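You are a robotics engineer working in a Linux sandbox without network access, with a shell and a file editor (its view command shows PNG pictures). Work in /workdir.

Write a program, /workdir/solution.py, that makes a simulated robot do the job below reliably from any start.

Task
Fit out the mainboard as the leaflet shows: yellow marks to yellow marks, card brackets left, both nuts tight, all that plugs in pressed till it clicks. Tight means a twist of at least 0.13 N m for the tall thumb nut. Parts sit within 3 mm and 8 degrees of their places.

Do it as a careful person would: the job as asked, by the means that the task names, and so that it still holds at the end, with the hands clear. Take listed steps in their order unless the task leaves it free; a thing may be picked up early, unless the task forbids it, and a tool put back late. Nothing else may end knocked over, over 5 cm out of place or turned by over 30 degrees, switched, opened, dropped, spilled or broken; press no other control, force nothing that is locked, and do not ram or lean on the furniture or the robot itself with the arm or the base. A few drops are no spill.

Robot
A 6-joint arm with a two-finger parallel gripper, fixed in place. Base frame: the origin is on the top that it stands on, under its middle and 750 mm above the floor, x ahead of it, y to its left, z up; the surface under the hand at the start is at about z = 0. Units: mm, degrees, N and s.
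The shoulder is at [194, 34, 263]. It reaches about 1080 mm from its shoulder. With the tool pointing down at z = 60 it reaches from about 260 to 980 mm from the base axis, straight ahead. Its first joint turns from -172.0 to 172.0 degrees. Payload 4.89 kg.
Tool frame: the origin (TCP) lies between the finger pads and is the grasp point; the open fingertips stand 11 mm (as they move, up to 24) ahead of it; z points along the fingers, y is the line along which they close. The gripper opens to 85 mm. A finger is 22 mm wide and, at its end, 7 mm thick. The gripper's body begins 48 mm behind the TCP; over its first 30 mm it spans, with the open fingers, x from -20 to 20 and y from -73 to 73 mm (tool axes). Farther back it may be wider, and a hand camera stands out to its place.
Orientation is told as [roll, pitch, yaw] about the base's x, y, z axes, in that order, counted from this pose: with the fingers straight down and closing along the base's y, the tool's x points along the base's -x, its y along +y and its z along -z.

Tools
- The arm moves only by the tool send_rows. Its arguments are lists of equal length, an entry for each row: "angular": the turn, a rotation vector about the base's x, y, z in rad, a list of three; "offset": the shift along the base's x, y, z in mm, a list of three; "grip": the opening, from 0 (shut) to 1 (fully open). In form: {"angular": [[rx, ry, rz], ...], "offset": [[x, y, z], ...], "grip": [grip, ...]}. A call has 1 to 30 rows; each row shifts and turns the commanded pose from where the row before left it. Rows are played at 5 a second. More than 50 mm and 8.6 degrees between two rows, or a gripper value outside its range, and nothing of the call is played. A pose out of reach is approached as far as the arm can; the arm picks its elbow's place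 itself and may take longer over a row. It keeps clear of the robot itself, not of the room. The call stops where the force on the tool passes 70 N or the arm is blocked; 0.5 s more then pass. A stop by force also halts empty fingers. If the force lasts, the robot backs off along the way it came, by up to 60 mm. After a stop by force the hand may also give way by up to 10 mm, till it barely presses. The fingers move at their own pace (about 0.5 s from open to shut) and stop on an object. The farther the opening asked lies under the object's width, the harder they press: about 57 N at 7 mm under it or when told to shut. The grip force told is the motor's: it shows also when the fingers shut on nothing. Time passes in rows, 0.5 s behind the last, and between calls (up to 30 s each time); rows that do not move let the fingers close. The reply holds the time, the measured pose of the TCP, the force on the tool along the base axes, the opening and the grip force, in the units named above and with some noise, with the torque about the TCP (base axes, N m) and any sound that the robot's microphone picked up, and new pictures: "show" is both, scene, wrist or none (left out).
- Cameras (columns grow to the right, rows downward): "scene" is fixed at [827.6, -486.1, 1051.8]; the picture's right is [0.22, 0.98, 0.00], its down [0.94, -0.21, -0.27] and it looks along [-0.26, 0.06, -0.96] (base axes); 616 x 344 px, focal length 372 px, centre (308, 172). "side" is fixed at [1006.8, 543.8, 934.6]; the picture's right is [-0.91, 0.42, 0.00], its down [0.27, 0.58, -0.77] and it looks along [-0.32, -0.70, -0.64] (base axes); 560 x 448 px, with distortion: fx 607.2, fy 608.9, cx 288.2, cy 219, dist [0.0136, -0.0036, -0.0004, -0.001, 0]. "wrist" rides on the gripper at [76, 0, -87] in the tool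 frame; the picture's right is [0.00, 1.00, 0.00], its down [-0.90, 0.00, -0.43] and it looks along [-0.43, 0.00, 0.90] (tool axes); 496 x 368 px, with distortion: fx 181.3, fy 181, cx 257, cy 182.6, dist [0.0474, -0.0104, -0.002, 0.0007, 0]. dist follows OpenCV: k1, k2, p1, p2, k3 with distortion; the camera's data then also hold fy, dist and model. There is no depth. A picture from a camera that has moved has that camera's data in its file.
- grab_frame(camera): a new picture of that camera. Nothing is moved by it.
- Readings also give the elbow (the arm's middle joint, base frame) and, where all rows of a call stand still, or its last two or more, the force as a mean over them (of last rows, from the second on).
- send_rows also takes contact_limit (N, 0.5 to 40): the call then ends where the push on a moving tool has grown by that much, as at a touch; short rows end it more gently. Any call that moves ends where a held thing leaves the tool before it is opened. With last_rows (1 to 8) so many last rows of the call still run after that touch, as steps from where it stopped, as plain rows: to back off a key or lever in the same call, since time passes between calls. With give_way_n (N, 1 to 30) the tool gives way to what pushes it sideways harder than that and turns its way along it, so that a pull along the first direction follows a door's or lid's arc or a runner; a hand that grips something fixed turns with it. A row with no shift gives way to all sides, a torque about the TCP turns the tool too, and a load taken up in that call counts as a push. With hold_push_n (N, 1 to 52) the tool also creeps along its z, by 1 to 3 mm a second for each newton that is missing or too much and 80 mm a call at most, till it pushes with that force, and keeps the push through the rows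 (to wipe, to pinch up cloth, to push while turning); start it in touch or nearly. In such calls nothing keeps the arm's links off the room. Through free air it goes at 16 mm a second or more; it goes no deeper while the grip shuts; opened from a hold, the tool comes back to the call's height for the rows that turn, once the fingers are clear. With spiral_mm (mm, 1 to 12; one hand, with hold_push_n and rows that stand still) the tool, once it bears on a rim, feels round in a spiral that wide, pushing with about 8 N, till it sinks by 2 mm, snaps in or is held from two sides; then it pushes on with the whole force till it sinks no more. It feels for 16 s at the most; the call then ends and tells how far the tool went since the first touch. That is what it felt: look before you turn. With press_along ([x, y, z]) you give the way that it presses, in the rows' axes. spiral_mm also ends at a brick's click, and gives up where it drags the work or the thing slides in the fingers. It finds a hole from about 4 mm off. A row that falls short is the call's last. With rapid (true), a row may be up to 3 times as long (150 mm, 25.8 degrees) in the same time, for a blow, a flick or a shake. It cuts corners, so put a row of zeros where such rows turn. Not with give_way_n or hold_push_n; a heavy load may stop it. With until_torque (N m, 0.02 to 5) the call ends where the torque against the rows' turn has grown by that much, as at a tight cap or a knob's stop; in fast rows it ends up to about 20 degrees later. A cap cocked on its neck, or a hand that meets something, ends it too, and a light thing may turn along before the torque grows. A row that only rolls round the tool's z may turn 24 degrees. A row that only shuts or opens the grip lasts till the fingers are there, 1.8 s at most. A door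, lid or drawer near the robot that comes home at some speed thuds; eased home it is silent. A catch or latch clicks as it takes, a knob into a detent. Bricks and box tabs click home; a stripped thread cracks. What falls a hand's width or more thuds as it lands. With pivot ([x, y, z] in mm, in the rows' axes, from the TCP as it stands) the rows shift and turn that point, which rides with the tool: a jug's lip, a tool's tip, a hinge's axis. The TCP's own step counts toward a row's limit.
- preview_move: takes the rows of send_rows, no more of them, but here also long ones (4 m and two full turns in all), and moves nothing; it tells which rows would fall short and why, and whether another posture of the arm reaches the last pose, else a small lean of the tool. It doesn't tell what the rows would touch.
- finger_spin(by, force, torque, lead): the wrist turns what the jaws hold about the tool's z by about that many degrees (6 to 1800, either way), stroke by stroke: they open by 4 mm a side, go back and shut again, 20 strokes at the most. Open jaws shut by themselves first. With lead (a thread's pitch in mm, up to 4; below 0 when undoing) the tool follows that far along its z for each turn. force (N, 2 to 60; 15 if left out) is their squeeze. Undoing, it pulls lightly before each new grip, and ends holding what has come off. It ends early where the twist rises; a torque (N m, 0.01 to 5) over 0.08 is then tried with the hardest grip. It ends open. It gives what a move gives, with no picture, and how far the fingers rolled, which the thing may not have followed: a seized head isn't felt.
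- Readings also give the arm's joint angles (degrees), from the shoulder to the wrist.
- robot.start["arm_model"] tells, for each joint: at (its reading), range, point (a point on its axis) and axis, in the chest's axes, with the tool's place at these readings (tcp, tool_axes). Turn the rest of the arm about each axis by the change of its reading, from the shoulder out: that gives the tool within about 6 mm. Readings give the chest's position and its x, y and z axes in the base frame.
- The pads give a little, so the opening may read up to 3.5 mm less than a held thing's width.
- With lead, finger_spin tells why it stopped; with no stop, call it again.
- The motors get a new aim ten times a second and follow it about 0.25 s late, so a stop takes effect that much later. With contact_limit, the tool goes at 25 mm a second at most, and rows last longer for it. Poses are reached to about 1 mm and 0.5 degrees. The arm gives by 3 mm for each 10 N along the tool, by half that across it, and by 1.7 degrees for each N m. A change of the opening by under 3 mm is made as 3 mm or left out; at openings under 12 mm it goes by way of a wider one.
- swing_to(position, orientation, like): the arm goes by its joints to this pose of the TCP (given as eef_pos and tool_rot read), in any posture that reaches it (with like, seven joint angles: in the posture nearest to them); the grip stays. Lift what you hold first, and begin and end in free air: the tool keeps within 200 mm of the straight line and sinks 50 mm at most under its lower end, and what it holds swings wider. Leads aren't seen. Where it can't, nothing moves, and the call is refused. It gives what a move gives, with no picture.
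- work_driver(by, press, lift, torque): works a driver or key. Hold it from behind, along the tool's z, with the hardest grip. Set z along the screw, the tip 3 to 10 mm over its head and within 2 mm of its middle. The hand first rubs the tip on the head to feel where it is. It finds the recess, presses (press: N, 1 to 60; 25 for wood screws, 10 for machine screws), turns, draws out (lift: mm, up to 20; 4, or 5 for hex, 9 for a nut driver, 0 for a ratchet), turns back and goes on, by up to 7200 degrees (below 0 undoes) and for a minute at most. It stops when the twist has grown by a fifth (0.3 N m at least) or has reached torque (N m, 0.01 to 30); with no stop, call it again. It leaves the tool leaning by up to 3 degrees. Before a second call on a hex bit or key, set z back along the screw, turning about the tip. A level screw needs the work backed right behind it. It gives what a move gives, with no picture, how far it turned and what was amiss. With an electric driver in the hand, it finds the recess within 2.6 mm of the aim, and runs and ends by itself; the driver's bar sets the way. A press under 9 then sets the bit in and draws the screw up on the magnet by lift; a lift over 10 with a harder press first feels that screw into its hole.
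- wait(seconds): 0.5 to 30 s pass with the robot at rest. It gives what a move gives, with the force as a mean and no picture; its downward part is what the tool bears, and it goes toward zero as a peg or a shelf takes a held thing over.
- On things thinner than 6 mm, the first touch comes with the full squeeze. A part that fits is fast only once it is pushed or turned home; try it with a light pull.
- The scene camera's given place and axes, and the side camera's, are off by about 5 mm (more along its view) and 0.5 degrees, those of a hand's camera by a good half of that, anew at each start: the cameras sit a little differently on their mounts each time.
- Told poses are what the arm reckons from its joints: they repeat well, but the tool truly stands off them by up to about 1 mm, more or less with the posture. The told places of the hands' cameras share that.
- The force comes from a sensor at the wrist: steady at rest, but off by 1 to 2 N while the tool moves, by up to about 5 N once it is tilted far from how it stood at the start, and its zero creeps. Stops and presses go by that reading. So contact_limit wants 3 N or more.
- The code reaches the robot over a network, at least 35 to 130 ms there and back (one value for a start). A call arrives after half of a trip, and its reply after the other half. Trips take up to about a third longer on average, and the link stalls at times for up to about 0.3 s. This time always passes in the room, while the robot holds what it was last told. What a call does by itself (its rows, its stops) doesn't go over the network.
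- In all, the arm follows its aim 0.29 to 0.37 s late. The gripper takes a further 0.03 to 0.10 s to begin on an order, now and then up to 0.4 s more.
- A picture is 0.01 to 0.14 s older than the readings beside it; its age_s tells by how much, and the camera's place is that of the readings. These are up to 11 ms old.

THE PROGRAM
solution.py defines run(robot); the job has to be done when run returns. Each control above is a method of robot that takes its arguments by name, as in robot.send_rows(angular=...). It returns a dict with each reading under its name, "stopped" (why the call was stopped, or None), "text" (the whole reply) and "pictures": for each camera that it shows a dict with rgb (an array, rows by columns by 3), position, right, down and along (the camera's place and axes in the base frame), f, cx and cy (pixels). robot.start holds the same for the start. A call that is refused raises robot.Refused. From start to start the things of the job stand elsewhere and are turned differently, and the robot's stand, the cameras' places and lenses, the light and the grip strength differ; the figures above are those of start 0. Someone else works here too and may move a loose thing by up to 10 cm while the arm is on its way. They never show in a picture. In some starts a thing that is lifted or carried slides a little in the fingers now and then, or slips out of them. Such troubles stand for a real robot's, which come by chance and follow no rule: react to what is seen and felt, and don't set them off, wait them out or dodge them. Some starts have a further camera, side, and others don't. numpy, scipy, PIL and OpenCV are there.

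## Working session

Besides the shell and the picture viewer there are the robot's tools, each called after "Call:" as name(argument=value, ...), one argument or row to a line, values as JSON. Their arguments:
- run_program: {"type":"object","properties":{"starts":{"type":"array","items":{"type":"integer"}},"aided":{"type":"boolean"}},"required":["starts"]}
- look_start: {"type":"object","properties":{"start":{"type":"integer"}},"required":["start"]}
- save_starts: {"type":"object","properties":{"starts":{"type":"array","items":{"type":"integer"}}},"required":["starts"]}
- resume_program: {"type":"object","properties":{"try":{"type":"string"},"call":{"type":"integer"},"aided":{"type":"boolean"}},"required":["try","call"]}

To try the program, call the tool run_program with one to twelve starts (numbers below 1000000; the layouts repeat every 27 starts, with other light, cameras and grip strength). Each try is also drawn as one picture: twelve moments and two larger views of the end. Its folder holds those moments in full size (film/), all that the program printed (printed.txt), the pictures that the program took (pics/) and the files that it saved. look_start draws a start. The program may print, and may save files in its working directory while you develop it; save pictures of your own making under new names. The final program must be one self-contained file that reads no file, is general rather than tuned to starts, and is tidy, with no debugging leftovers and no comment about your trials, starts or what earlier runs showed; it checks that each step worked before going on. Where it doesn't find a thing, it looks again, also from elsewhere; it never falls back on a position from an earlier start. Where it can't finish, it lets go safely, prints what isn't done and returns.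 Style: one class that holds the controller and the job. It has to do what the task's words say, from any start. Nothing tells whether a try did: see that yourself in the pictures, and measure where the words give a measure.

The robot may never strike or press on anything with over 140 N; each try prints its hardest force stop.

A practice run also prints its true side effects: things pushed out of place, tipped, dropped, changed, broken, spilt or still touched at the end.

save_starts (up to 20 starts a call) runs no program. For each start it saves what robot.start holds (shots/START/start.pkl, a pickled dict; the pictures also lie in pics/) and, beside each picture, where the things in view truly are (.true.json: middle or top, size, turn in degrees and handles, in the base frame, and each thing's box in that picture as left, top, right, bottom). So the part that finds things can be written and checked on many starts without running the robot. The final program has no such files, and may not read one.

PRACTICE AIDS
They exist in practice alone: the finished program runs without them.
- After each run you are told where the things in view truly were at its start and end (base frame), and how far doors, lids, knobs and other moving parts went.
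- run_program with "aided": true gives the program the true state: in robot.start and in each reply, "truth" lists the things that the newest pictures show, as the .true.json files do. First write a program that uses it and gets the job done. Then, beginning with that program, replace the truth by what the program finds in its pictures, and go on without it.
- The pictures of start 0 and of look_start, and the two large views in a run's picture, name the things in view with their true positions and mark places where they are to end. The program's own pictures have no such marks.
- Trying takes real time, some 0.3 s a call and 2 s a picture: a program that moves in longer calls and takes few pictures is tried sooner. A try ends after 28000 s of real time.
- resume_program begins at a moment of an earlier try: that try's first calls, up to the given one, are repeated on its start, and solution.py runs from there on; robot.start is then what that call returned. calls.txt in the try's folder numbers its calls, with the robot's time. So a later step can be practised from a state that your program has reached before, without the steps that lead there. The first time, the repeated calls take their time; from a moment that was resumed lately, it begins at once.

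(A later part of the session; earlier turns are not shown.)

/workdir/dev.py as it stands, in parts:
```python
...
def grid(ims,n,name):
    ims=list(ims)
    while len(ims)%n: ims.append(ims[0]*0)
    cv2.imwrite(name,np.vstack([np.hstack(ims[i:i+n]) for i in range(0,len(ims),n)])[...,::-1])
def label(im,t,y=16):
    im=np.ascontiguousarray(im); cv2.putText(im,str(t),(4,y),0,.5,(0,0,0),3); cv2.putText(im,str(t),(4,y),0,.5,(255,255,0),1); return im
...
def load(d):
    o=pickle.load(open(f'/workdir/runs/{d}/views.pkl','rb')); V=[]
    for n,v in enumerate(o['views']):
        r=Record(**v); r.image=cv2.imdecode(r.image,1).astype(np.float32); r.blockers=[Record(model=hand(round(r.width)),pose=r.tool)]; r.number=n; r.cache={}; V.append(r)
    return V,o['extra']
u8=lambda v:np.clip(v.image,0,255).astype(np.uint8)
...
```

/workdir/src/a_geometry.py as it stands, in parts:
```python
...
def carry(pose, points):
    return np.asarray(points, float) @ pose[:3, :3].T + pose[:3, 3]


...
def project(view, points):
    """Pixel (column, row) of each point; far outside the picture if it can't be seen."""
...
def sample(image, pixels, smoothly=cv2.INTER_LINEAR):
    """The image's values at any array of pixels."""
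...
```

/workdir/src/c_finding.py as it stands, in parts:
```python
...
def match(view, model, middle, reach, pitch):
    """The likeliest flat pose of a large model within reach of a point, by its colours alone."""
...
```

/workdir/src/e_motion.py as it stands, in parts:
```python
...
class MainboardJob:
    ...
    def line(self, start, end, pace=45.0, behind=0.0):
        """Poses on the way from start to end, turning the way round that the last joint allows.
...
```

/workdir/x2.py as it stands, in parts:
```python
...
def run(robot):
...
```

```bash
cd /workdir
cut -c1-170 runs/010_start6/log.txt | grep -v "search" | head -30; echo; grep -n "=====" runs/010_start0/log.txt | head -3; sed -n '/===== processor/,/===== heat/p' runs/010_start0/log.txt | cut -c1-420
```

```text
[5] send_rows {'contact_limit': 4} -> stopped in row 11: the force on the tool changed by as much as was asked; the commanded pose now lies on the row's line, as far alon
[44] calibrated 0.71 [1.13, -0.91, -1.09, -0.0, -0.03, 0.12] [ 546.36 -399.84   22.37] yaw 90.0 lean 0.0
[44]   fit 2 other v [5, 6, 7, 8] score 0.62 seen 5656  [-1.76, 1.07, -0.0, -0.01, 0.01, -0.1] lean 0.0
[44] > inspect thumb nut at [ 210.2 -127.1   10.3] lean 89
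[50] > inspect thumb nut at [ 99.7 113.2  28.3] lean 90
[56] > inspect chipset cooler at [464.6 -58.9   7.9] lean 15
[62] > inspect power switch at [ 271.8 -124.7    6.9] lean 90
[68] > inspect beeper at [301.2 155.8   6.9] lean 91
[74] > inspect spacer at [208.9 154.1   6.5] lean 1
[80] > inspect spacer at [ 168.9 -100.     6.9] lean 0
[86] lost ['thumb nut']
[86] STATE 86 238s
[86] ===== processor
[86] SETBACK no way to take it
[87] Traceback (most recent call last):
  File "solution.py", line 1447, in run
    try: j.fit_part(p)
         ~~~~~~~~~~^^^
  File "solution.py", line 1415, in fit_part
    raise Setback("no way to take it")
<run_path>.Setback: no way to take it

During handling of the above exception, another exception occurred:

Traceback (most recent call last):
  File "solution.py", line 1450, in run
    j.opening=max(j.opening,j.width+6); j.rise()
                                        ~~~~~~^^
  File "solution.py", line 1364, in rise
    self.glide(self.lifted(self.tool, self.tool[2, 3] + HOVER), 15)

60:[94] ===== processor
68:[109] ===== spacer
81:[132] ===== spacer
[94] ===== processor
[94] > pick processor at [-329.  -115.3   20.3] lean 2 tilt 3 area 19
[96]   search 47 processor v [44] score 0.65 seen 321 merit 0.70 e0.35 c0.78 [-0.13, 0.1, 0.04, -0.3, -0.09, -0.27] lean 1.8
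[101] send_rows {'contact_limit': 8} -> None [610.2, -732.4, 47.5] F [1.0, -0.2, 0.4] T [0.01, 0.13, -0.02] w 45.1 0.1 {"joints allow a turn about the tool's z of": [140.0, -200.0]}
[106] > mount_part tilt 5 w 37.6
[107] send_rows {} -> stopped in row 15: the held thing left the tool; the commanded pose is now the measured one [442.2, -401.4, 70.0] F [0.9, -0.5, 0.7] T [0.04, 0.12, -0.01] w 28.5 0.0 {"joints allow a turn about the tool's z of": [50.0, -290.0], 'stopped in row 15': 'the held thing left the tool; the commanded pose is now the measured one'}
[107] SETBACK the move was stopped
[109] STATE 109 290s
[109] ===== spacer
[109] > pick spacer at [ 176.8 -224.2    6.8] lean 0 tilt 0 area 60
[111]   search 48 spacer v [45] score 0.83 seen 100 merit 0.69 e0.44 c0.45 [-0.28, 0.04, -0.0, -0.02, 0.01, 0.0] lean 0.1
[116] send_rows {'contact_limit': 8} -> None [722.9, -226.5, 33.2] F [0.9, -0.3, 0.1] T [0.05, 0.15, 0.01] w 22.4 0.0 {"joints allow a turn about the tool's z of": [50.0, -290.0]}
[121] > mount_part tilt 0 w 14.1
[123]   fit 49 spacer v [46] score 0.62 seen 108  [-0.02, 0.32, -0.03, -0.05, 0.08, 0.0] lean 0.2
[123]   fit 50 board v [46] score 0.68 seen 2881  [-0.02, 0.12, -0.21, -0.06, -0.02, -0.01] lean 0.1
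[128] send_rows {'contact_limit': 5} -> stopped in row 18: the force on the tool changed by as much as was asked; the commanded pose now lies on the row's line, as far along as the tool got [493.7, -402.9, 49.8] F [0.8, -0.2, 0.4] T [0.03, 0.11, 0.0] w 14.1 39.9 {"joints allow a turn about the tool's z of": [20.0, -330.0], 'stopped in row 18': "the force on the tool changed by as much as was asked; the commanded pose
[128]    contact True height 0.22 [0.03, -0.03, 0.22, -0.33, 0.3, -0.27]
[128] 
[129] send_rows {'hold_push_n': 10, 'press_along': [0, 0, -1]} -> None [493.8, -403.1, 49.8] F [-1.4, 2.5, 10.7] T [0.12, 0.15, 0.01] w 14.1 39.6 {'mean force': [-1.06, 2.16, 9.78], "joints allow a turn about the tool's z of": [20.0, -330.0]}
[129]    push 10 height 0.22 [0.13, -0.23, 0.22, -0.33, 0.3, -0.17]
[132] STATE 132 357s
[132] ===== spacer
[132] > pick spacer at [161.9 -86.1   6.5] lean 1 tilt 9 area 48
[134]   search 51 spacer v [47] score 0.75 seen 100 merit 0.65 e0.35 c0.41 [-0.09, -0.19, -0.01, -0.03, -0.01, -0.0] lean 0.7
[139] send_rows {'contact_limit': 8} -> None [585.8, -239.9, 34.4] F [0.5, 0.1, -0.1] T [-0.02, 0.03, -0.02] w 21.6 0.0 {"joints allow a turn about the tool's z of": [100.0, -250.0]}
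[144] > mount_part tilt 10 w 13.1
[146]   fit 52 spacer v [48] score 0.74 seen 85  [0.04, -0.01, 0.0, 0.03, -0.21, -0.0] lean 0.2
[146]   fit 53 board v [48] score 0.71 seen 2108  [0.09, 0.11, 0.03, -0.09, 0.01, 0.01] lean 0.1
[151] send_rows {'contact_limit': 5} -> stopped in row 11: the force on the tool changed by as much as was asked; the commanded pose now lies on the row's line, as far along as the tool got [391.7, -402.0, 67.3] F [0.3, 0.7, 0.6] T [-0.07, 0.06, 0.02] w 13.1 33.5 {"joints allow a turn about the tool's z of": [60.0, -280.0], 'stopped in row 11': "the force on the tool changed by as much as was asked; the commanded pos
[151]    contact True height 15.95 [-0.24, -0.63, 15.95, -0.26, -0.29, -0.02]
[151] 
[152] send_rows {'hold_push_n': 10, 'press_along': [0, 0, -1]} -> None [391.7, -402.0, 67.3] F [-1.7, 2.8, 11.1] T [0.07, 0.08, 0.02] w 13.1 34.6 {'mean force': [-1.26, 2.55, 9.82], "joints allow a turn about the tool's z of": [60.0, -280.0]}
[152]    push 10 height 15.95 [-0.24, -0.63, 15.95, -0.19, -0.18, -0.04]
[155] STATE 155 437s
[155] ===== socket frame
[155] > pick socket frame at [-270.  -115.1   21.3] lean 1 tilt 1 area 114
[157]   search 54 socket frame v [49] score 0.73 seen 586 merit 0.82 e0.51 c0.80 [-0.49, -0.18, -0.04, 0.13, 0.55, -0.05] lean 0.5
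[162] send_rows {'contact_limit': 8} -> None [610.6, -673.2, 45.0] F [0.8, -0.2, -0.3] T [0.03, 0.1, 0.01] w 64.3 0.1 {"joints allow a turn about the tool's z of": [50.0, -290.0]}
[167] > mount_part tilt 0 w 56.3
[169]   fit 55 socket frame v [50] score 0.69 seen 608  [1.42, -0.01, -0.14, 0.07, -0.12, 0.17] lean 0.6
[169]   fit 56 board v [50] score 0.69 seen 2448  [0.1, -0.08, 0.07, -0.09, 0.02, -0.01] lean 0.1
[174] send_rows {'contact_limit': 5} -> stopped in row 3: the force on the tool changed by as much as was asked; the commanded pose now lies on the row's line, as far along as the tool got [440.8, -401.8, 52.9] F [0.9, -0.2, 1.1] T [0.04, 0.12, 0.02] w 56.3 44.6 {"joints allow a turn about the tool's z of": [50.0, -290.0], 'stopped in row 3': "the force on the tool changed by as much as was asked; the commanded pose 
[174]    contact True height 9.18 [0.37, 0.51, 9.18, 0.46, -0.44, 0.2]
[174] 
[175] send_rows {'hold_push_n': 12, 'spiral_mm': 3, 'press_along': [0, 0, -1]} -> stopped in row 5: it sank and bears again, or is held from two sides; the commanded pose is now the measured one [439.6, -411.2, 48.9] F [1.3, 0.0, 1.5] T [-0.02, 0.17, -0.02] w 56.3 44.2 {'mean force': [1.22, -1.64, 7.95], "joints allow a turn about the tool's z of": [50.0, -290.0], 'the tool went since the first touch': [-0.4, -9.9, -
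[175]    spiral height 5.18 [-0.83, -8.89, 5.18, -0.75, -0.73, -0.7] clock: 368.6
eef_pos: [439.6, -411.2, 48.9]
tool_rot: [0.9, 0.6, 178.7]
wrist_force: [1.3, 0.0, 1.5]
mean force: [1.22, -1.64, 7.95]
ft_torque: [-0.02, 0.17, -0.02]
grip_width: 56.3
grip_force: 44.2
joint angles: [-61.2, 32.7, 0.0, 115.1, 148.9, 90.0, 120.2]
elbow: [176.9, -198.0, 621.2]
joints allow a turn about the tool's z of: [50.0, -290.0]
the tool went since the first touch: [-0.4, -9.9, -4.0]
chest position: [0.1, -0.2, 263.1]
chest axes: [[1.0, 0.0, 0.0], [0.0, 1.0, 0.0], [0.0, 0.0, 1.0]]
stopped in row 5: it sank and bears again, or is held from two sides; the commanded pose is now the measured one
[176] send_rows {'hold_push_n': 10, 'press_along': [0, 0, -1]} -> None [439.8, -411.9, 48.5] F [-1.3, 0.2, 10.2] T [0.15, 0.07, 0.03] w 56.3 45.2 {'mean force': [0.03, 1.27, 9.02], "joints allow a turn about the tool's z of": [50.0, -290.0]}
[176]    push 10 height 4.78 [-0.63, -9.59, 4.78, -0.65, -0.83, -0.7]
[179] STATE 179 581s
[179] ===== heat sink
```

View /workdir/runs/010_start0/film.png

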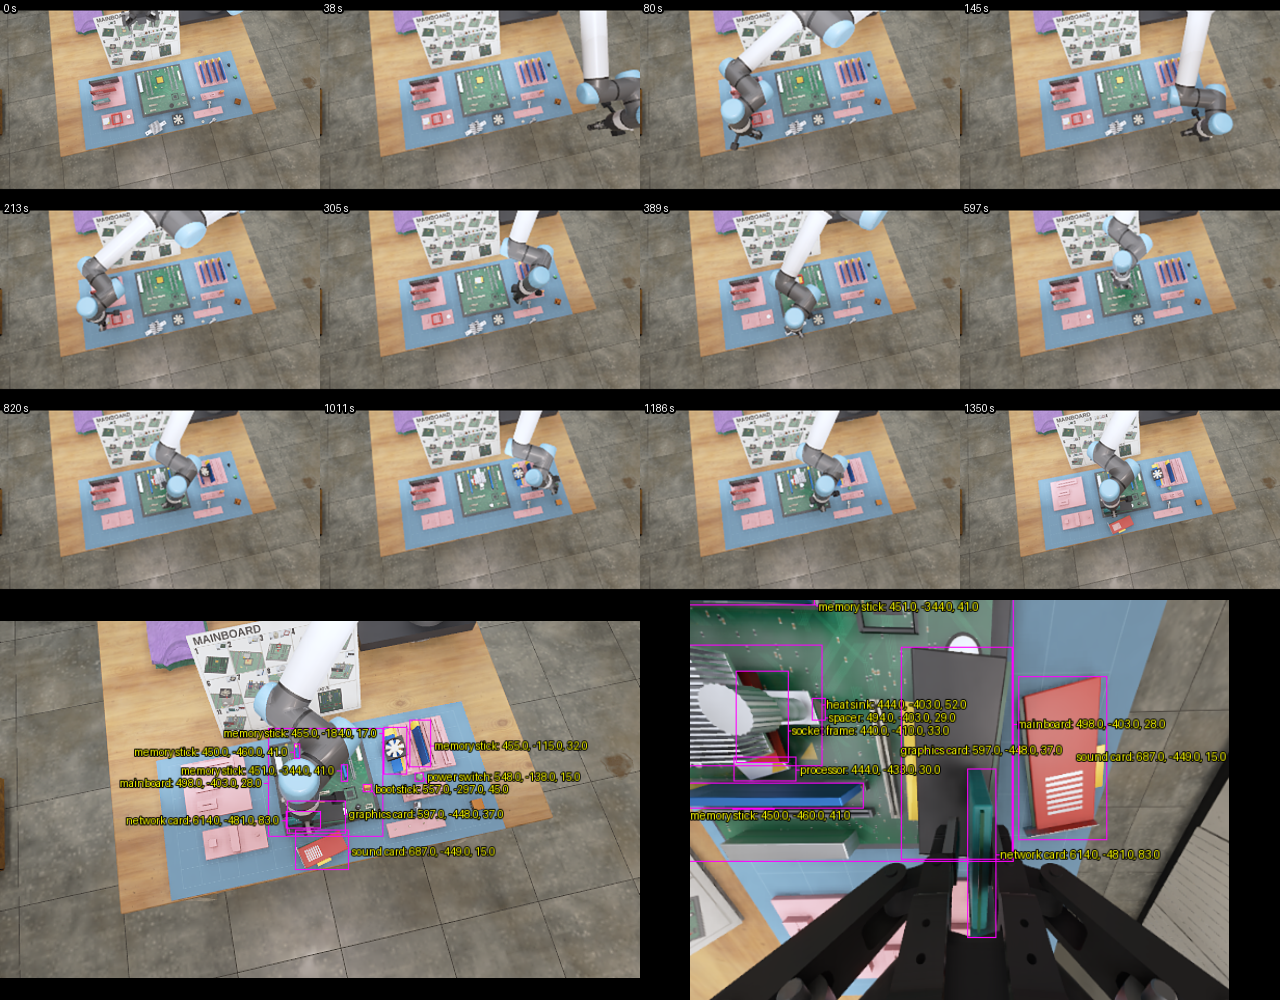

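```bash
cd /workdir; cat > lg.py <<'E'
import sys,re
txt=open(f'runs/{sys.argv[1]}/log.txt').read()
if len(sys.argv)>2:
    a=int(sys.argv[2]); b=int(sys.argv[3]) if len(sys.argv)>3 else 99999
else: a,b=0,99999
n=0
for l in txt.split('\n'):
    m=re.match(r'\[(\d+)\]',l)
    if m: n=int(m.group(1))
    elif re.match(r'(eef_pos|tool_rot|wrist_f|mean f|ft_t|grip_|joint|elbow|chest|clock)',l): continue
    if not a<=n<=b or not l.strip(): continue
    l=re.sub(r"""["']joints allow[^\]]*\],? ?""",'',l); l=re.sub(r"'stopped in row \d+': (\".*?\"|'.*?')",'',l); l=re.sub(r'; the commanded pose[^\[]*',' ',l)
    l=l.replace('the force on the tool changed by as much as was asked','touch').replace('send_rows ','').replace(", 'press_along': [0, 0, -1]",'').replace("'",'').replace('stopped in ','').replace(' {}','').replace(', ',',')
    if 'contact_limit: 8} -> None' in l: continue
    print(l[:230])
E
python lg.py 010_start0 179 430
```

```text
[179] STATE 179 581s
[179] ===== heat sink
[179] > pick heat sink at [ -78.2 -204.1   16.1] lean 1 tilt 1 area 374
[181]   search 57 heat sink v [51] score 0.66 seen 481 merit 0.62 e0.26 c0.64 [-0.22,0.12,0.0,-0.13,0.13,-0.01] lean 0.5
[191] > mount_part tilt 0 w 56.0
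[193]   fit 58 heat sink v [52] score 0.66 seen 380  [0.45,0.06,0.22,-0.07,-0.51,0.13] lean 0.6
[193]   fit 59 board v [52] score 0.74 seen 1611  [0.17,0.16,-0.03,-0.08,0.01,0.01] lean 0.1
[198] {contact_limit: 5} -> row 10: touch [441.8,-402.2,69.9] F [0.6,0.3,-1.5] T [-0.05,0.07,0.01] w 56.0 50.1
[198]    contact True height 5.47 [0.19,-0.03,5.47,-0.18,-0.12,0.14]
[198] 
[199] {hold_push_n: 10} -> None [442.2,-402.4,69.7] F [-1.0,-0.3,7.1] T [0.04,0.06,0.03] w 56.0 50.3 {mean force: [-0.72,1.35,7.37],}
[199]    push 10 height 5.27 [0.59,-0.23,5.27,-0.18,-0.12,0.14]
[202] STATE 202 643s
[202] ===== thumb nut
[202] > pick thumb nut at [ 226.6 -233.7   10.3] lean 90 tilt 45 area 99
[204]   search 60 thumb nut v [53] score 0.61 seen 168 merit 0.55 e0.23 c0.53 [-0.32,0.64,0.0,-0.12,-0.05,-0.02] lean 90.6
[214] > set_down at [420. -80.   0.] lean 0 w 20.8
[216]   fit 61 thumb nut v [54] score 0.53 seen 181  [0.57,-0.17,-0.09,0.59,-0.18,0.06] lean 0.5
[218] {contact_limit: 3.5} -> row 5: touch [580.2,0.6,47.2] F [4.3,-0.5,0.2] T [0.12,0.43,0.43] w 20.8 33.3
[220] > inspect thumb nut at [419.9 -79.5  20.2] lean 0
[226]   search 62 thumb nut v [55,56,57] score 0.71 seen 586 merit 0.71 e0.41 c0.60 [0.32,0.4,0.43,0.06,-0.5,-0.0] lean 0.2
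[226] > pick thumb nut at [420.3 -79.8  20.7] lean 0 tilt 0 area 120
[228]   search 63 thumb nut v [58] score 0.73 seen 150 merit 0.68 e0.38 c0.50 [0.12,-0.09,-0.05,0.03,-0.06,-0.0] lean 0.3
[238] > mount_part tilt 0 w 21.1
[240]   fit 64 thumb nut v [59] score 0.69 seen 149  [-0.13,0.2,-0.17,-0.13,-0.3,0.0] lean 0.3
[240]   fit 65 board v [59] score 0.71 seen 2518  [-0.03,-0.03,-0.09,-0.04,-0.01,0.01] lean 0.0
[245] {contact_limit: 5} -> row 7: touch [493.5,-402.8,93.8] F [1.6,-0.1,0.3] T [0.01,0.16,0.03] w 21.1 32.9
[245]    contact True height 5.12 [-0.45,0.13,5.12,-0.17,0.27,0.17]
[245] 
[246] finger_spin {by: 1080,force: 15,torque: 0.2,lead: 1.0} -> None [492.8,-402.7,91.7] F [0.6,0.3,0.1] T [-0.03,0.1,0.0] w 31.7 0.1 {mean force: [0.61,0.25,0.05],fingers rolled: 1070.0,strokes: 7}
[246]    spin height 3.02 clock: 552.3
fingers rolled: 1070.0
strokes: 7
[247] finger_spin {by: 1080,force: 15,torque: 0.2,lead: 1.0} -> the twist at the wrist rose to the torque asked for [492.6,-401.9,90.1] F [1.2,-0.3,-0.7] T [0.05,0.17,-0.01] w 31.7 0.0 {mean force: [1.28,-0.37,-0.64],fingers rolle
[247]    spin height 1.42 clock: 596.6
fingers rolled: 408.0
strokes: 5
stopped: the twist at the wrist rose to the torque asked for
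[249] STATE 249 1063s
[249] ===== thumb nut
[249] > pick thumb nut at [ 234.9 -142.4   12.4] lean 95 tilt 40 area 110
[251]   search 66 thumb nut v [60] score 0.63 seen 162 merit 0.52 e0.20 c0.44 [-1.87,-1.67,-0.23,-0.12,-0.35,0.83] lean 95.4
[256] {contact_limit: 8} -> row 15: touch [620.7,-164.3,40.9] F [2.2,-0.1,0.4] T [0.03,0.22,-0.09] w 29.6 0.1
[256] SETBACK the fingers met something
[257] STATE 257 1084s
[257] ===== fan
[257] > pick fan at [  50.2 -185.     9.6] lean 0 tilt 0 area 308
[259]   search 67 fan v [61] score 0.76 seen 459 merit 0.72 e0.43 c0.52 [0.22,-0.58,-0.32,0.09,0.53,0.02] lean 0.4
[269] > mount_part tilt 0 w 59.5
[271]   fit 68 fan v [62] score 0.57 seen 371  [0.32,-0.11,-0.14,0.11,-0.06,-0.67] lean 0.2
[271]   fit 69 board v [62] score 0.74 seen 1563  [-0.23,0.47,0.09,-0.06,0.02,0.05] lean 0.1
[276] {contact_limit: 5} -> row 3: touch [441.1,-401.9,91.3] F [1.9,-0.3,0.7] T [0.01,0.22,0.02] w 59.5 34.3
[276]    contact True height 10.06 [-0.09,-0.21,10.06,0.07,0.32,-0.21]
[276] 
[277] {hold_push_n: 12,spiral_mm: 3} -> None [441.2,-401.1,90.7] F [1.0,-5.2,6.4] T [0.06,0.39,-0.08] w 59.5 34.2 {mean force: [1.11,-0.61,7.08],the tool went since the first touch: [0.1,0.8,-0.7]}
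[277]    spiral height 9.46 [0.01,0.59,9.46,-0.44,0.62,1.1] clock: 663.0
the tool went since the first touch: [0.1,0.8,-0.7]
[278] {hold_push_n: 10} -> None [441.4,-400.9,90.5] F [-0.7,-4.6,8.9] T [0.21,0.45,0.12] w 59.5 34.3 {mean force: [-0.71,-4.3,9.32],}
[278]    push 10 height 9.26 [0.21,0.79,9.26,-0.44,0.92,0.6]
[279] {hold_push_n: 20} -> None [441.3,-401.4,89.0] F [-2.3,-1.7,20.3] T [0.2,0.51,-0.07] w 59.5 34.5 {mean force: [-2.14,-2.29,18.01],}
[279]    push 20 height 7.76 [0.11,0.29,7.76,-0.54,0.92,0.3]
[280] {hold_push_n: 35} -> None [441.7,-401.9,85.3] F [-2.8,-0.6,34.6] T [0.44,0.22,-0.08] w 60.5 37.6 {mean force: [-1.79,-1.21,30.83],}
[280]    push 35 height 4.06 [0.51,-0.21,4.06,-0.53,0.12,0.29]
[281] {hold_push_n: 50} -> None [442.4,-402.2,79.2] F [-4.9,0.4,44.8] T [0.53,0.12,0.18] w 60.5 52.9 {mean force: [-4.85,1.04,44.17],}
[281]    push 50 height -2.04 [1.21,-0.51,-2.04,-0.03,0.22,0.49]
[284] STATE 284 1277s
[284] ===== memory stick
[284] > pick memory stick at [242.7  44.9  25.6] lean 0 tilt 0 area 286
[286]   search 70 memory stick v [63] score 0.59 seen 197 merit 0.58 e0.31 c0.50 [0.32,0.13,-0.02,-0.02,-0.03,-0.01] lean 0.1
[291] {contact_limit: 8} -> row 8: touch [455.6,-159.9,81.8] F [0.8,0.5,0.3] T [-0.11,0.1,-0.02] w 60.0 56.6
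[291] SETBACK the fingers met something
[292] STATE 292 1302s
[292] ===== memory stick
[292] > pick memory stick at [280.7  44.9  25.7] lean 0 tilt 0 area 286
[294]   search 71 memory stick v [64] score 0.79 seen 204 merit 0.87 e0.54 c0.83 [0.03,2.61,-0.05,-0.03,-0.05,0.11] lean 0.1
[299] {contact_limit: 8} -> row 11: touch [455.3,-119.0,74.1] F [1.8,-0.2,1.4] T [0.03,0.15,0.0] w 14.4 0.1
[299] SETBACK the fingers met something
[300] STATE 300 1331s
[300] ===== memory stick
[300] > pick memory stick at [318.8  44.9  25.7] lean 1 tilt 1 area 286
[302]   search 72 memory stick v [65] score 0.82 seen 192 merit 0.90 e0.54 c0.86 [0.08,0.28,-0.03,-0.07,-0.04,0.17] lean 0.5
[312] > mount_part tilt 0 w 6.7
[314]   fit 73 memory stick v [66] score 0.76 seen 203  [0.02,0.09,-0.08,-0.08,0.67,-0.16] lean 0.9
[314]   fit 74 board v [66] score 0.75 seen 1522  [-0.17,0.74,0.02,-0.07,0.01,-0.02] lean 0.1
[319] {contact_limit: 5} -> row 4: touch [448.7,-459.6,76.0] F [1.2,0.2,-0.7] T [0.0,0.23,-0.01] w 6.7 55.8
[319]    contact True height 6.14 [-0.05,0.08,6.14,-0.32,-0.23,-0.02]
[319] 
[320] {hold_push_n: 12,spiral_mm: 3} -> row 5: it sank and bears again,or is held from two sides [448.4,-459.5,74.1] F [2.6,0.2,-0.3] T [-0.03,0.14,-0.11] w 6.7 56.0 {mean force: [0.43,0.74,6.85],the tool went since the first touc
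[320]    spiral height 4.24 [-0.35,0.18,4.24,-0.32,-0.63,-0.12] clock: 736.6
the tool went since the first touch: [-0.3,0.1,-0.1]
row 5: it sank and bears again,or is held from two sides 
[321] {hold_push_n: 10} -> None [448.4,-459.6,73.7] F [0.2,2.9,9.5] T [0.09,0.17,-0.02] w 6.7 55.8 {mean force: [0.32,2.79,9.11],}
[321]    push 10 height 3.84 [-0.35,0.08,3.84,-0.22,-0.54,0.08]
[322] {hold_push_n: 20} -> None [448.5,-459.8,71.7] F [-1.5,6.0,21.1] T [0.2,0.22,0.0] w 6.7 56.7 {mean force: [-1.16,5.08,17.94],}
[322]    push 20 height 1.84 [-0.25,-0.12,1.84,-0.22,-0.64,0.08]
[323] {hold_push_n: 35} -> None [449.0,-460.1,68.1] F [-0.2,7.7,33.8] T [0.35,0.5,-0.03] w 6.7 56.2 {mean force: [-0.24,7.3,31.09],heard: snap}
[323]    push 35 height -1.76 [0.25,-0.42,-1.76,-0.22,-0.24,0.18]
[324] {hold_push_n: 50} -> None [448.9,-460.4,68.0] F [-2.7,12.0,51.1] T [0.49,0.37,-0.02] w 6.7 56.5 {mean force: [-2.67,11.06,48.28],}
[324]    push 50 height -1.86 [0.15,-0.72,-1.86,-0.22,-0.64,0.08]
[327] STATE 327 1471s
[327] ===== memory stick
[327] > pick memory stick at [357.1  45.   25.6] lean 1 tilt 1 area 286
[329]   search 75 memory stick v [67] score 0.83 seen 186 merit 0.89 e0.53 c0.86 [0.18,-0.09,-0.04,0.02,-0.04,0.04] lean 1.3
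[339] > mount_part tilt 0 w 6.7
[341]   fit 76 memory stick v [68] score 0.77 seen 203  [0.21,-0.01,-0.03,-0.1,0.86,-0.01] lean 1.0
[341]   fit 77 board v [68] score 0.72 seen 1415  [0.04,0.49,0.07,-0.02,0.02,0.01] lean 0.0
[346] {contact_limit: 5} -> row 6: touch [449.2,-344.0,73.0] F [2.1,-0.5,-1.6] T [0.01,0.21,0.01] w 6.7 56.0
[346]    contact True height 3.22 [-0.34,-0.11,3.22,-0.18,-0.06,-0.21]
[346] 
[347] {hold_push_n: 10} -> None [449.4,-344.0,71.1] F [0.1,2.2,8.2] T [0.09,0.25,0.02] w 6.7 56.3 {mean force: [0.1,1.98,8.38],}
[347]    push 10 height 1.32 [-0.14,-0.11,1.32,-0.08,-0.06,-0.2]
[348] {hold_push_n: 20} -> None [450.0,-344.2,67.8] F [-0.8,4.2,18.7] T [0.16,0.65,0.0] w 6.7 55.9 {mean force: [-0.19,3.71,16.55],heard: snap}
[348]    push 20 height -1.98 [0.46,-0.31,-1.98,0.02,0.54,-0.2]
[349] {hold_push_n: 35} -> None [449.9,-344.3,67.7] F [-3.7,7.2,34.4] T [0.34,0.64,0.0] w 6.7 56.8 {mean force: [-3.34,7.19,32.75],}
[349]    push 35 height -2.08 [0.36,-0.41,-2.08,0.02,0.44,-0.2]
[350] {hold_push_n: 50} -> None [449.8,-344.4,67.6] F [-4.3,8.3,48.9] T [0.34,0.46,0.01] w 6.7 56.7 {mean force: [-4.53,8.6,47.59],}
[350]    push 50 height -2.18 [0.26,-0.51,-2.18,-0.18,-0.06,-0.21]
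[353] STATE 353 1592s
[353] ===== coin cell
[353] > pick coin cell at [-208.2 -115.4   19.5] lean 0 tilt 0 area 12
[355]   search 78 coin cell v [69] score 0.63 seen 90 merit 0.68 e0.37 c0.72 [-0.34,0.15,-0.06,0.01,0.04,0.0] lean 0.0
[365] > mount_part tilt 0 w 19.5
[367]   fit 79 coin cell v [70] score 0.49 seen 107  [0.97,0.1,0.16,0.05,-0.16,0.0] lean 0.3
[367]   fit 80 board v [70] score 0.69 seen 2257  [0.37,0.19,0.07,0.01,0.01,0.04] lean 0.0
[372] {contact_limit: 5} -> row 5: touch [601.2,-371.6,51.6] F [1.6,0.4,0.4] T [-0.05,0.17,0.01] w 19.5 33.4
[372]    contact True height 1.84 [-0.19,-0.3,1.84,-0.06,0.11,0.16]
[372] 
[374] STATE 374 1651s
[374] ===== chipset cooler
[374] > pick chipset cooler at [ 395.9 -156.     8.9] lean 180 tilt 45 area 210
[376]   search 81 chipset cooler v [71] score 0.79 seen 164 merit 0.72 e0.28 c0.77 [0.7,0.59,0.02,-0.03,0.02,-0.38] lean 179.7
[386] > set_down at [ 392.  -160.1   17.2] lean 90 w 30.1
[388]   fit 82 chipset cooler v [72] score 0.47 seen 194  [0.12,0.57,1.12,0.14,-0.04,0.07] lean 89.9
[390] {contact_limit: 3.5} -> row 5: touch [660.8,-21.6,30.7] F [3.9,-0.5,0.1] T [0.14,0.37,0.43] w 30.1 43.8
[392] > inspect chipset cooler at [ 400.3 -160.    17.7] lean 90
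[398]   search 83 chipset cooler v [73,74,75] score 0.72 seen 592 merit 0.77 e0.42 c0.81 [0.65,-0.96,-2.84,-0.65,-0.16,-0.01] lean 90.4
[398] > pick chipset cooler at [ 399.4 -160.7   14.9] lean 90 tilt 45 area 229
[400]   search 84 chipset cooler v [76] score 0.54 seen 208 merit 0.60 e0.30 c0.74 [0.23,0.49,0.04,-0.08,-0.01,0.18] lean 90.5
[410] > set_down at [ 400. -160.    0.] lean 0 w 30.1
[411] -> row 23: the held thing left the tool [650.5,-4.7,56.0] F [3.4,-0.2,0.5] T [0.04,0.35,-0.01] w 23.2 0.0
[411] SETBACK the move was stopped
[413] STATE 413 1754s
[413] ===== boot stick
[413] > pick boot stick at [315.5 -90.5  29.1] lean 3 tilt 3 area 180
[415]   search 85 boot stick v [77] score 0.58 seen 113 merit 0.68 e0.40 c0.75 [1.19,-0.57,-0.04,0.01,0.08,0.1] lean 2.7
[425] > mount_part tilt 0 w 17.9
[427]   fit 86 boot stick v [78] score 0.53 seen 147  [-1.07,-0.18,-0.22,0.15,0.63,-0.08] lean 0.6
[427]   fit 87 board v [78] score 0.67 seen 1916  [0.2,-0.03,0.06,0.01,0.0,0.05] lean 0.0
```

```bash
cd /workdir; python lg.py 010_start0 428 | grep -v -e "send_rows" -e "hold_push_n" -e "contact_limit" -e "^.[0-9]*. *$" -e "board v" -e "^the tool went" -e "^row" | cut -c1-140;  grep -o "'heard': '[a-z ,]*'" runs/010_start0/log.txt | sort | uniq -c; grep heard runs/010_start0/log.txt | cut -c1-50; ls runs/010_start0; tail -3 runs/010_start0/calls.txt | cut -c1-200
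```

```text
[432]    contact True height 8.09 [-0.27,0.27,8.09,-0.16,0.03,-0.12]
[433]    spiral height 0.49 [1.53,-0.33,0.49,0.14,0.13,-0.12] clock: 938.0
[434]    push 10 height -2.01 [1.73,-0.43,-2.01,0.24,0.22,-0.12]
[435]    push 20 height -2.41 [1.73,-0.43,-2.41,0.24,0.32,-0.12]
[436]    push 35 height -2.51 [1.93,-0.53,-2.51,0.24,0.42,-0.22]
[437]    push 50 height -6.51 [3.13,-0.33,-6.51,0.14,-0.07,-0.12]
[440] STATE 440 1888s
[440] ===== power switch
[440] > pick power switch at [428.6 -13.9   6.6] lean 91 tilt 2 area 143
[442]   search 88 power switch v [79] score 0.71 seen 136 merit 0.66 e0.30 c0.61 [0.31,-0.25,-0.04,-0.02,0.05,0.08] lean 90.7
[452] > set_down at [430.8 -59.9   7. ] lean 90 w 16.0
[454]   fit 89 power switch v [80] score 0.58 seen 152  [-0.09,-1.17,-0.18,0.75,-0.02,-0.03] lean 91.1
[458] > inspect power switch at [420.5 -60.    6.5] lean 90
[464]   search 90 power switch v [81,82,83] score 0.71 seen 516 merit 0.73 e0.36 c0.77 [0.55,-0.18,0.14,1.91,1.48,-0.86] lean 91.9
[464] > pick power switch at [420.3 -60.6   6.6] lean 92 tilt 42 area 101
[466]   search 91 power switch v [84] score 0.71 seen 129 merit 0.70 e0.36 c0.65 [-0.11,-0.5,-0.12,-0.01,-0.06,0.11] lean 91.8
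[476] > set_down at [420.  -60.    0.4] lean 0 w 16.3
[478]   fit 92 power switch v [85] score 0.69 seen 141  [0.28,1.59,-1.4,-1.06,0.22,0.04] lean 1.0
[482] > inspect power switch at [419.9 -59.4   9.5] lean 0
[488]   search 93 power switch v [86,87,88] score 0.68 seen 538 merit 0.73 e0.41 c0.73 [0.31,-0.09,0.87,1.21,1.5,0.18] lean 2.1
[488] > pick power switch at [419.8 -59.7  10.4] lean 2 tilt 2 area 154
[490]   search 94 power switch v [89] score 0.72 seen 140 merit 0.73 e0.38 c0.71 [-0.17,0.01,-0.0,0.02,-0.01,0.14] lean 2.1
[500] > mount_part tilt 0 w 16.0
[501] -> row 14: the held thing left the tool [587.8,-111.9,74.1] F [1.9,1.1,-0.4] T [-0.16,0.24,-0.03] w 9.1 0.0
[501] SETBACK the move was stopped
[503] STATE 503 2036s
[503] ===== beeper
[503] > pick beeper at [415.3  64.7   7.4] lean 90 tilt 5 area 76
[505]   search 95 beeper v [90] score 0.76 seen 103 merit 0.72 e0.36 c0.63 [0.1,-0.53,-0.03,-0.0,-0.05,-0.01] lean 89.9
[515] > set_down at [409.7  61.1   7.5] lean 90 w 14.7
[517]   fit 96 beeper v [91] score 0.49 seen 127  [0.05,0.46,-0.06,-1.04,0.11,0.26] lean 91.0
[521] > inspect beeper at [419.3  60.5   6.3] lean 90
[527]   search 97 beeper v [92,93,94] score 0.75 seen 409 merit 0.72 e0.37 c0.62 [0.92,0.19,1.21,-19.21,-178.43,2.94] lean 91.9
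[527] > pick beeper at [419.5  59.6   7.5] lean 92 tilt 47 area 69
[529]   search 98 beeper v [95] score 0.65 seen 92 merit 0.64 e0.32 c0.61 [0.2,0.96,-0.14,-0.07,0.01,0.35] lean 92.0
[539] > set_down at [420.   60.    0.3] lean 0 w 14.7
[541]   fit 99 beeper v [96] score 0.34 seen 80  [-0.11,0.08,0.06,0.0,0.23,-0.01] lean 0.2
[545] > inspect beeper at [420.2  60.1  13.7] lean 0
[551]   search 100 beeper v [97,98,99] score 0.71 seen 337 merit 0.73 e0.47 c0.55 [0.71,-0.13,-3.16,0.7,-1.27,165.42] lean 0.5
[551] > pick beeper at [420.   59.4  10.5] lean 1 tilt 1 area 72
[553]   search 101 beeper v [100] score 0.78 seen 88 merit 0.61 e0.44 c0.38 [0.02,-0.05,-0.04,-0.0,0.01,0.0] lean 0.5
[563] > mount_part tilt 0 w 14.7
[565]   fit 102 beeper v [101] score 0.39 seen 117  [-0.01,0.44,-0.09,-0.57,0.04,0.02] lean 0.6
[570]    contact True height 4.95 [-0.11,-0.11,4.95,-0.12,0.2,-0.27]
[571]    spiral height 4.55 [-0.91,-0.21,4.55,-0.04,-0.9,-0.28] clock: 1176.4
[572]    push 10 height 4.55 [-0.91,-0.31,4.55,0.07,-0.99,-0.28]
[573]    push 20 height 4.45 [-0.91,-0.41,4.45,0.06,-0.89,-0.38]
[574]    push 35 height 3.25 [-0.91,-0.81,3.25,-0.03,-1.0,-0.28]
[575]    push 50 height -9.45 [0.09,-2.21,-9.45,-0.57,-0.44,-0.27]
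[578] STATE 578 2312s
[578] ===== graphics card
[578] > pick graphics card at [-301.1  100.8   45.7] lean 3 tilt 3 area 506
[580]   search 104 graphics card v [102] score 0.59 seen 236 merit 0.60 e0.33 c0.57 [0.59,-1.26,0.05,-0.15,0.07,-0.33] lean 2.8
[590] > mount_part tilt 0 w 14.7
[592]   fit 105 graphics card v [103] score 0.50 seen 183  [-0.08,0.02,0.03,-0.41,-0.05,-0.1] lean 0.5
[597]    contact True height 11.4 [0.04,-0.49,11.4,-0.02,-0.35,-0.14]
[598]    spiral height 3.4 [3.64,0.61,3.4,0.19,0.44,-1.23] clock: 1227.7
[599]    push 10 height 3.3 [4.14,0.21,3.3,-0.31,0.35,-1.23]
[600]    push 20 height 2.8 [4.44,-0.39,2.8,-0.21,0.55,-1.23]
[601]    push 35 height 2.8 [5.44,-0.59,2.8,-0.31,0.75,-1.23]
[602]    push 50 height 2.7 [5.74,-0.89,2.7,-0.41,0.75,-1.23]
[605] STATE 605 2484s
[605] ===== sound card
[605] > pick sound card at [-313.6   44.5   45.3] lean 2 tilt 2 area 506
[607]   search 107 sound card v [104] score 0.71 seen 390 merit 0.67 e0.34 c0.57 [0.8,-0.95,0.03,0.15,-0.27,-0.01] lean 2.0
[617] > mount_part tilt 0 w 8.8
[619]   fit 108 sound card v [105] score 0.70 seen 289  [0.58,0.36,0.14,0.9,0.45,-0.03] lean 0.9
[624]    contact True height 6.11 [-0.19,-0.94,6.11,-0.32,0.04,0.17]
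[625]    spiral height 6.01 [0.01,-2.74,6.01,0.38,-0.17,-0.03] clock: 1290.5
[626]    push 10 height 5.91 [-0.09,-3.04,5.91,0.38,0.13,-0.03]
[627]    push 20 height 5.81 [-0.19,-3.14,5.81,-0.12,0.04,-0.03]
[628]    push 35 height 5.51 [0.31,-3.44,5.51,0.08,0.03,-0.03]
[629]    push 50 height -7.79 [0.51,-5.44,-7.79,-0.12,0.04,-0.03]
[632] STATE 632 2679s
[632] ===== network card
[632] > pick network card at [-333.4  -10.5   45.5] lean 2 tilt 2 area 506
[634]   search 110 network card v [106] score 0.64 seen 442 merit 0.60 e0.27 c0.59 [1.31,-0.62,-0.05,0.06,-0.01,0.26] lean 2.3
[644] > mount_part tilt 0 w 8.8
[646]   fit 111 network card v [107] score 0.61 seen 277  [0.37,-0.26,0.13,0.61,0.56,-0.15] lean 0.8
[651]    contact True height -1.05 [0.54,-0.78,-1.05,0.38,-0.32,0.0]
[652]    push 10 height -1.05 [0.24,-0.28,-1.05,0.58,-0.02,0.0]
[653]    push 20 height -1.15 [0.64,-0.58,-1.15,0.38,-0.02,0.0]
[654]    push 35 height -1.25 [1.54,-1.48,-1.25,0.08,-0.12,-0.1]
[655]    push 50 height -1.25 [1.84,-2.08,-1.25,0.08,-0.32,0.0]
      3 'heard': 'snap'
[323] send_rows {'hold_push_n': 35, 'press_along':
[348] send_rows {'hold_push_n': 20, 'press_along':
[434] send_rows {'hold_push_n': 10, 'press_along':
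calls.txt
film
film.png
log.txt
pics
printed.txt
solution.py
states
views.pkl
656 1346.6 s send_rows
657 1349.0 s send_rows
658 1350.4 s send_rows
```

```bash
cd /workdir
python - <<'E'
s=open('dev.py').read()
s=s.replace("    return V,o['extra']","    globals()['FITS']=o.get('fits'); return V,o['extra']")
s+='''
def ortho(v,P,x0,x1,y0,y1,z,res=.25,tick=10):
    g=np.stack(np.meshgrid(np.arange(x0,x1,res),np.arange(y1,y0,-res),[float(z)]),-1)[:,:,0]
    im=np.clip(sample(v.image,project(v,carry(P,g)),cv2.INTER_CUBIC),0,255); im=np.ascontiguousarray((255*(im/255)**.8).astype(np.uint8))
    for x in np.arange(np.ceil(x0/tick)*tick,x1,tick):
        c=int((x-x0)/res); cv2.line(im,(c,0),(c,6),(255,0,255)); cv2.putText(im,f'{x:.0f}',(c-10,18),0,.33,(255,0,255))
    for y in np.arange(np.ceil(y0/tick)*tick,y1,tick):
        c=int((y1-y)/res); cv2.line(im,(0,c),(6,c),(255,0,255)); cv2.putText(im,f'{y:.0f}',(8,c+4),0,.33,(255,0,255))
    return im
'''
open('dev.py','w').write(s)
E
python - <<'E'
from dev import *
V,_=load('010_start0')
grid([label(cv2.resize(u8(V[k]),None,fx=1.6,fy=1.6,interpolation=cv2.INTER_CUBIC),k) for k in (102,103,106,107)],2,'v/a.png')
E
```

```text
(no output)
```

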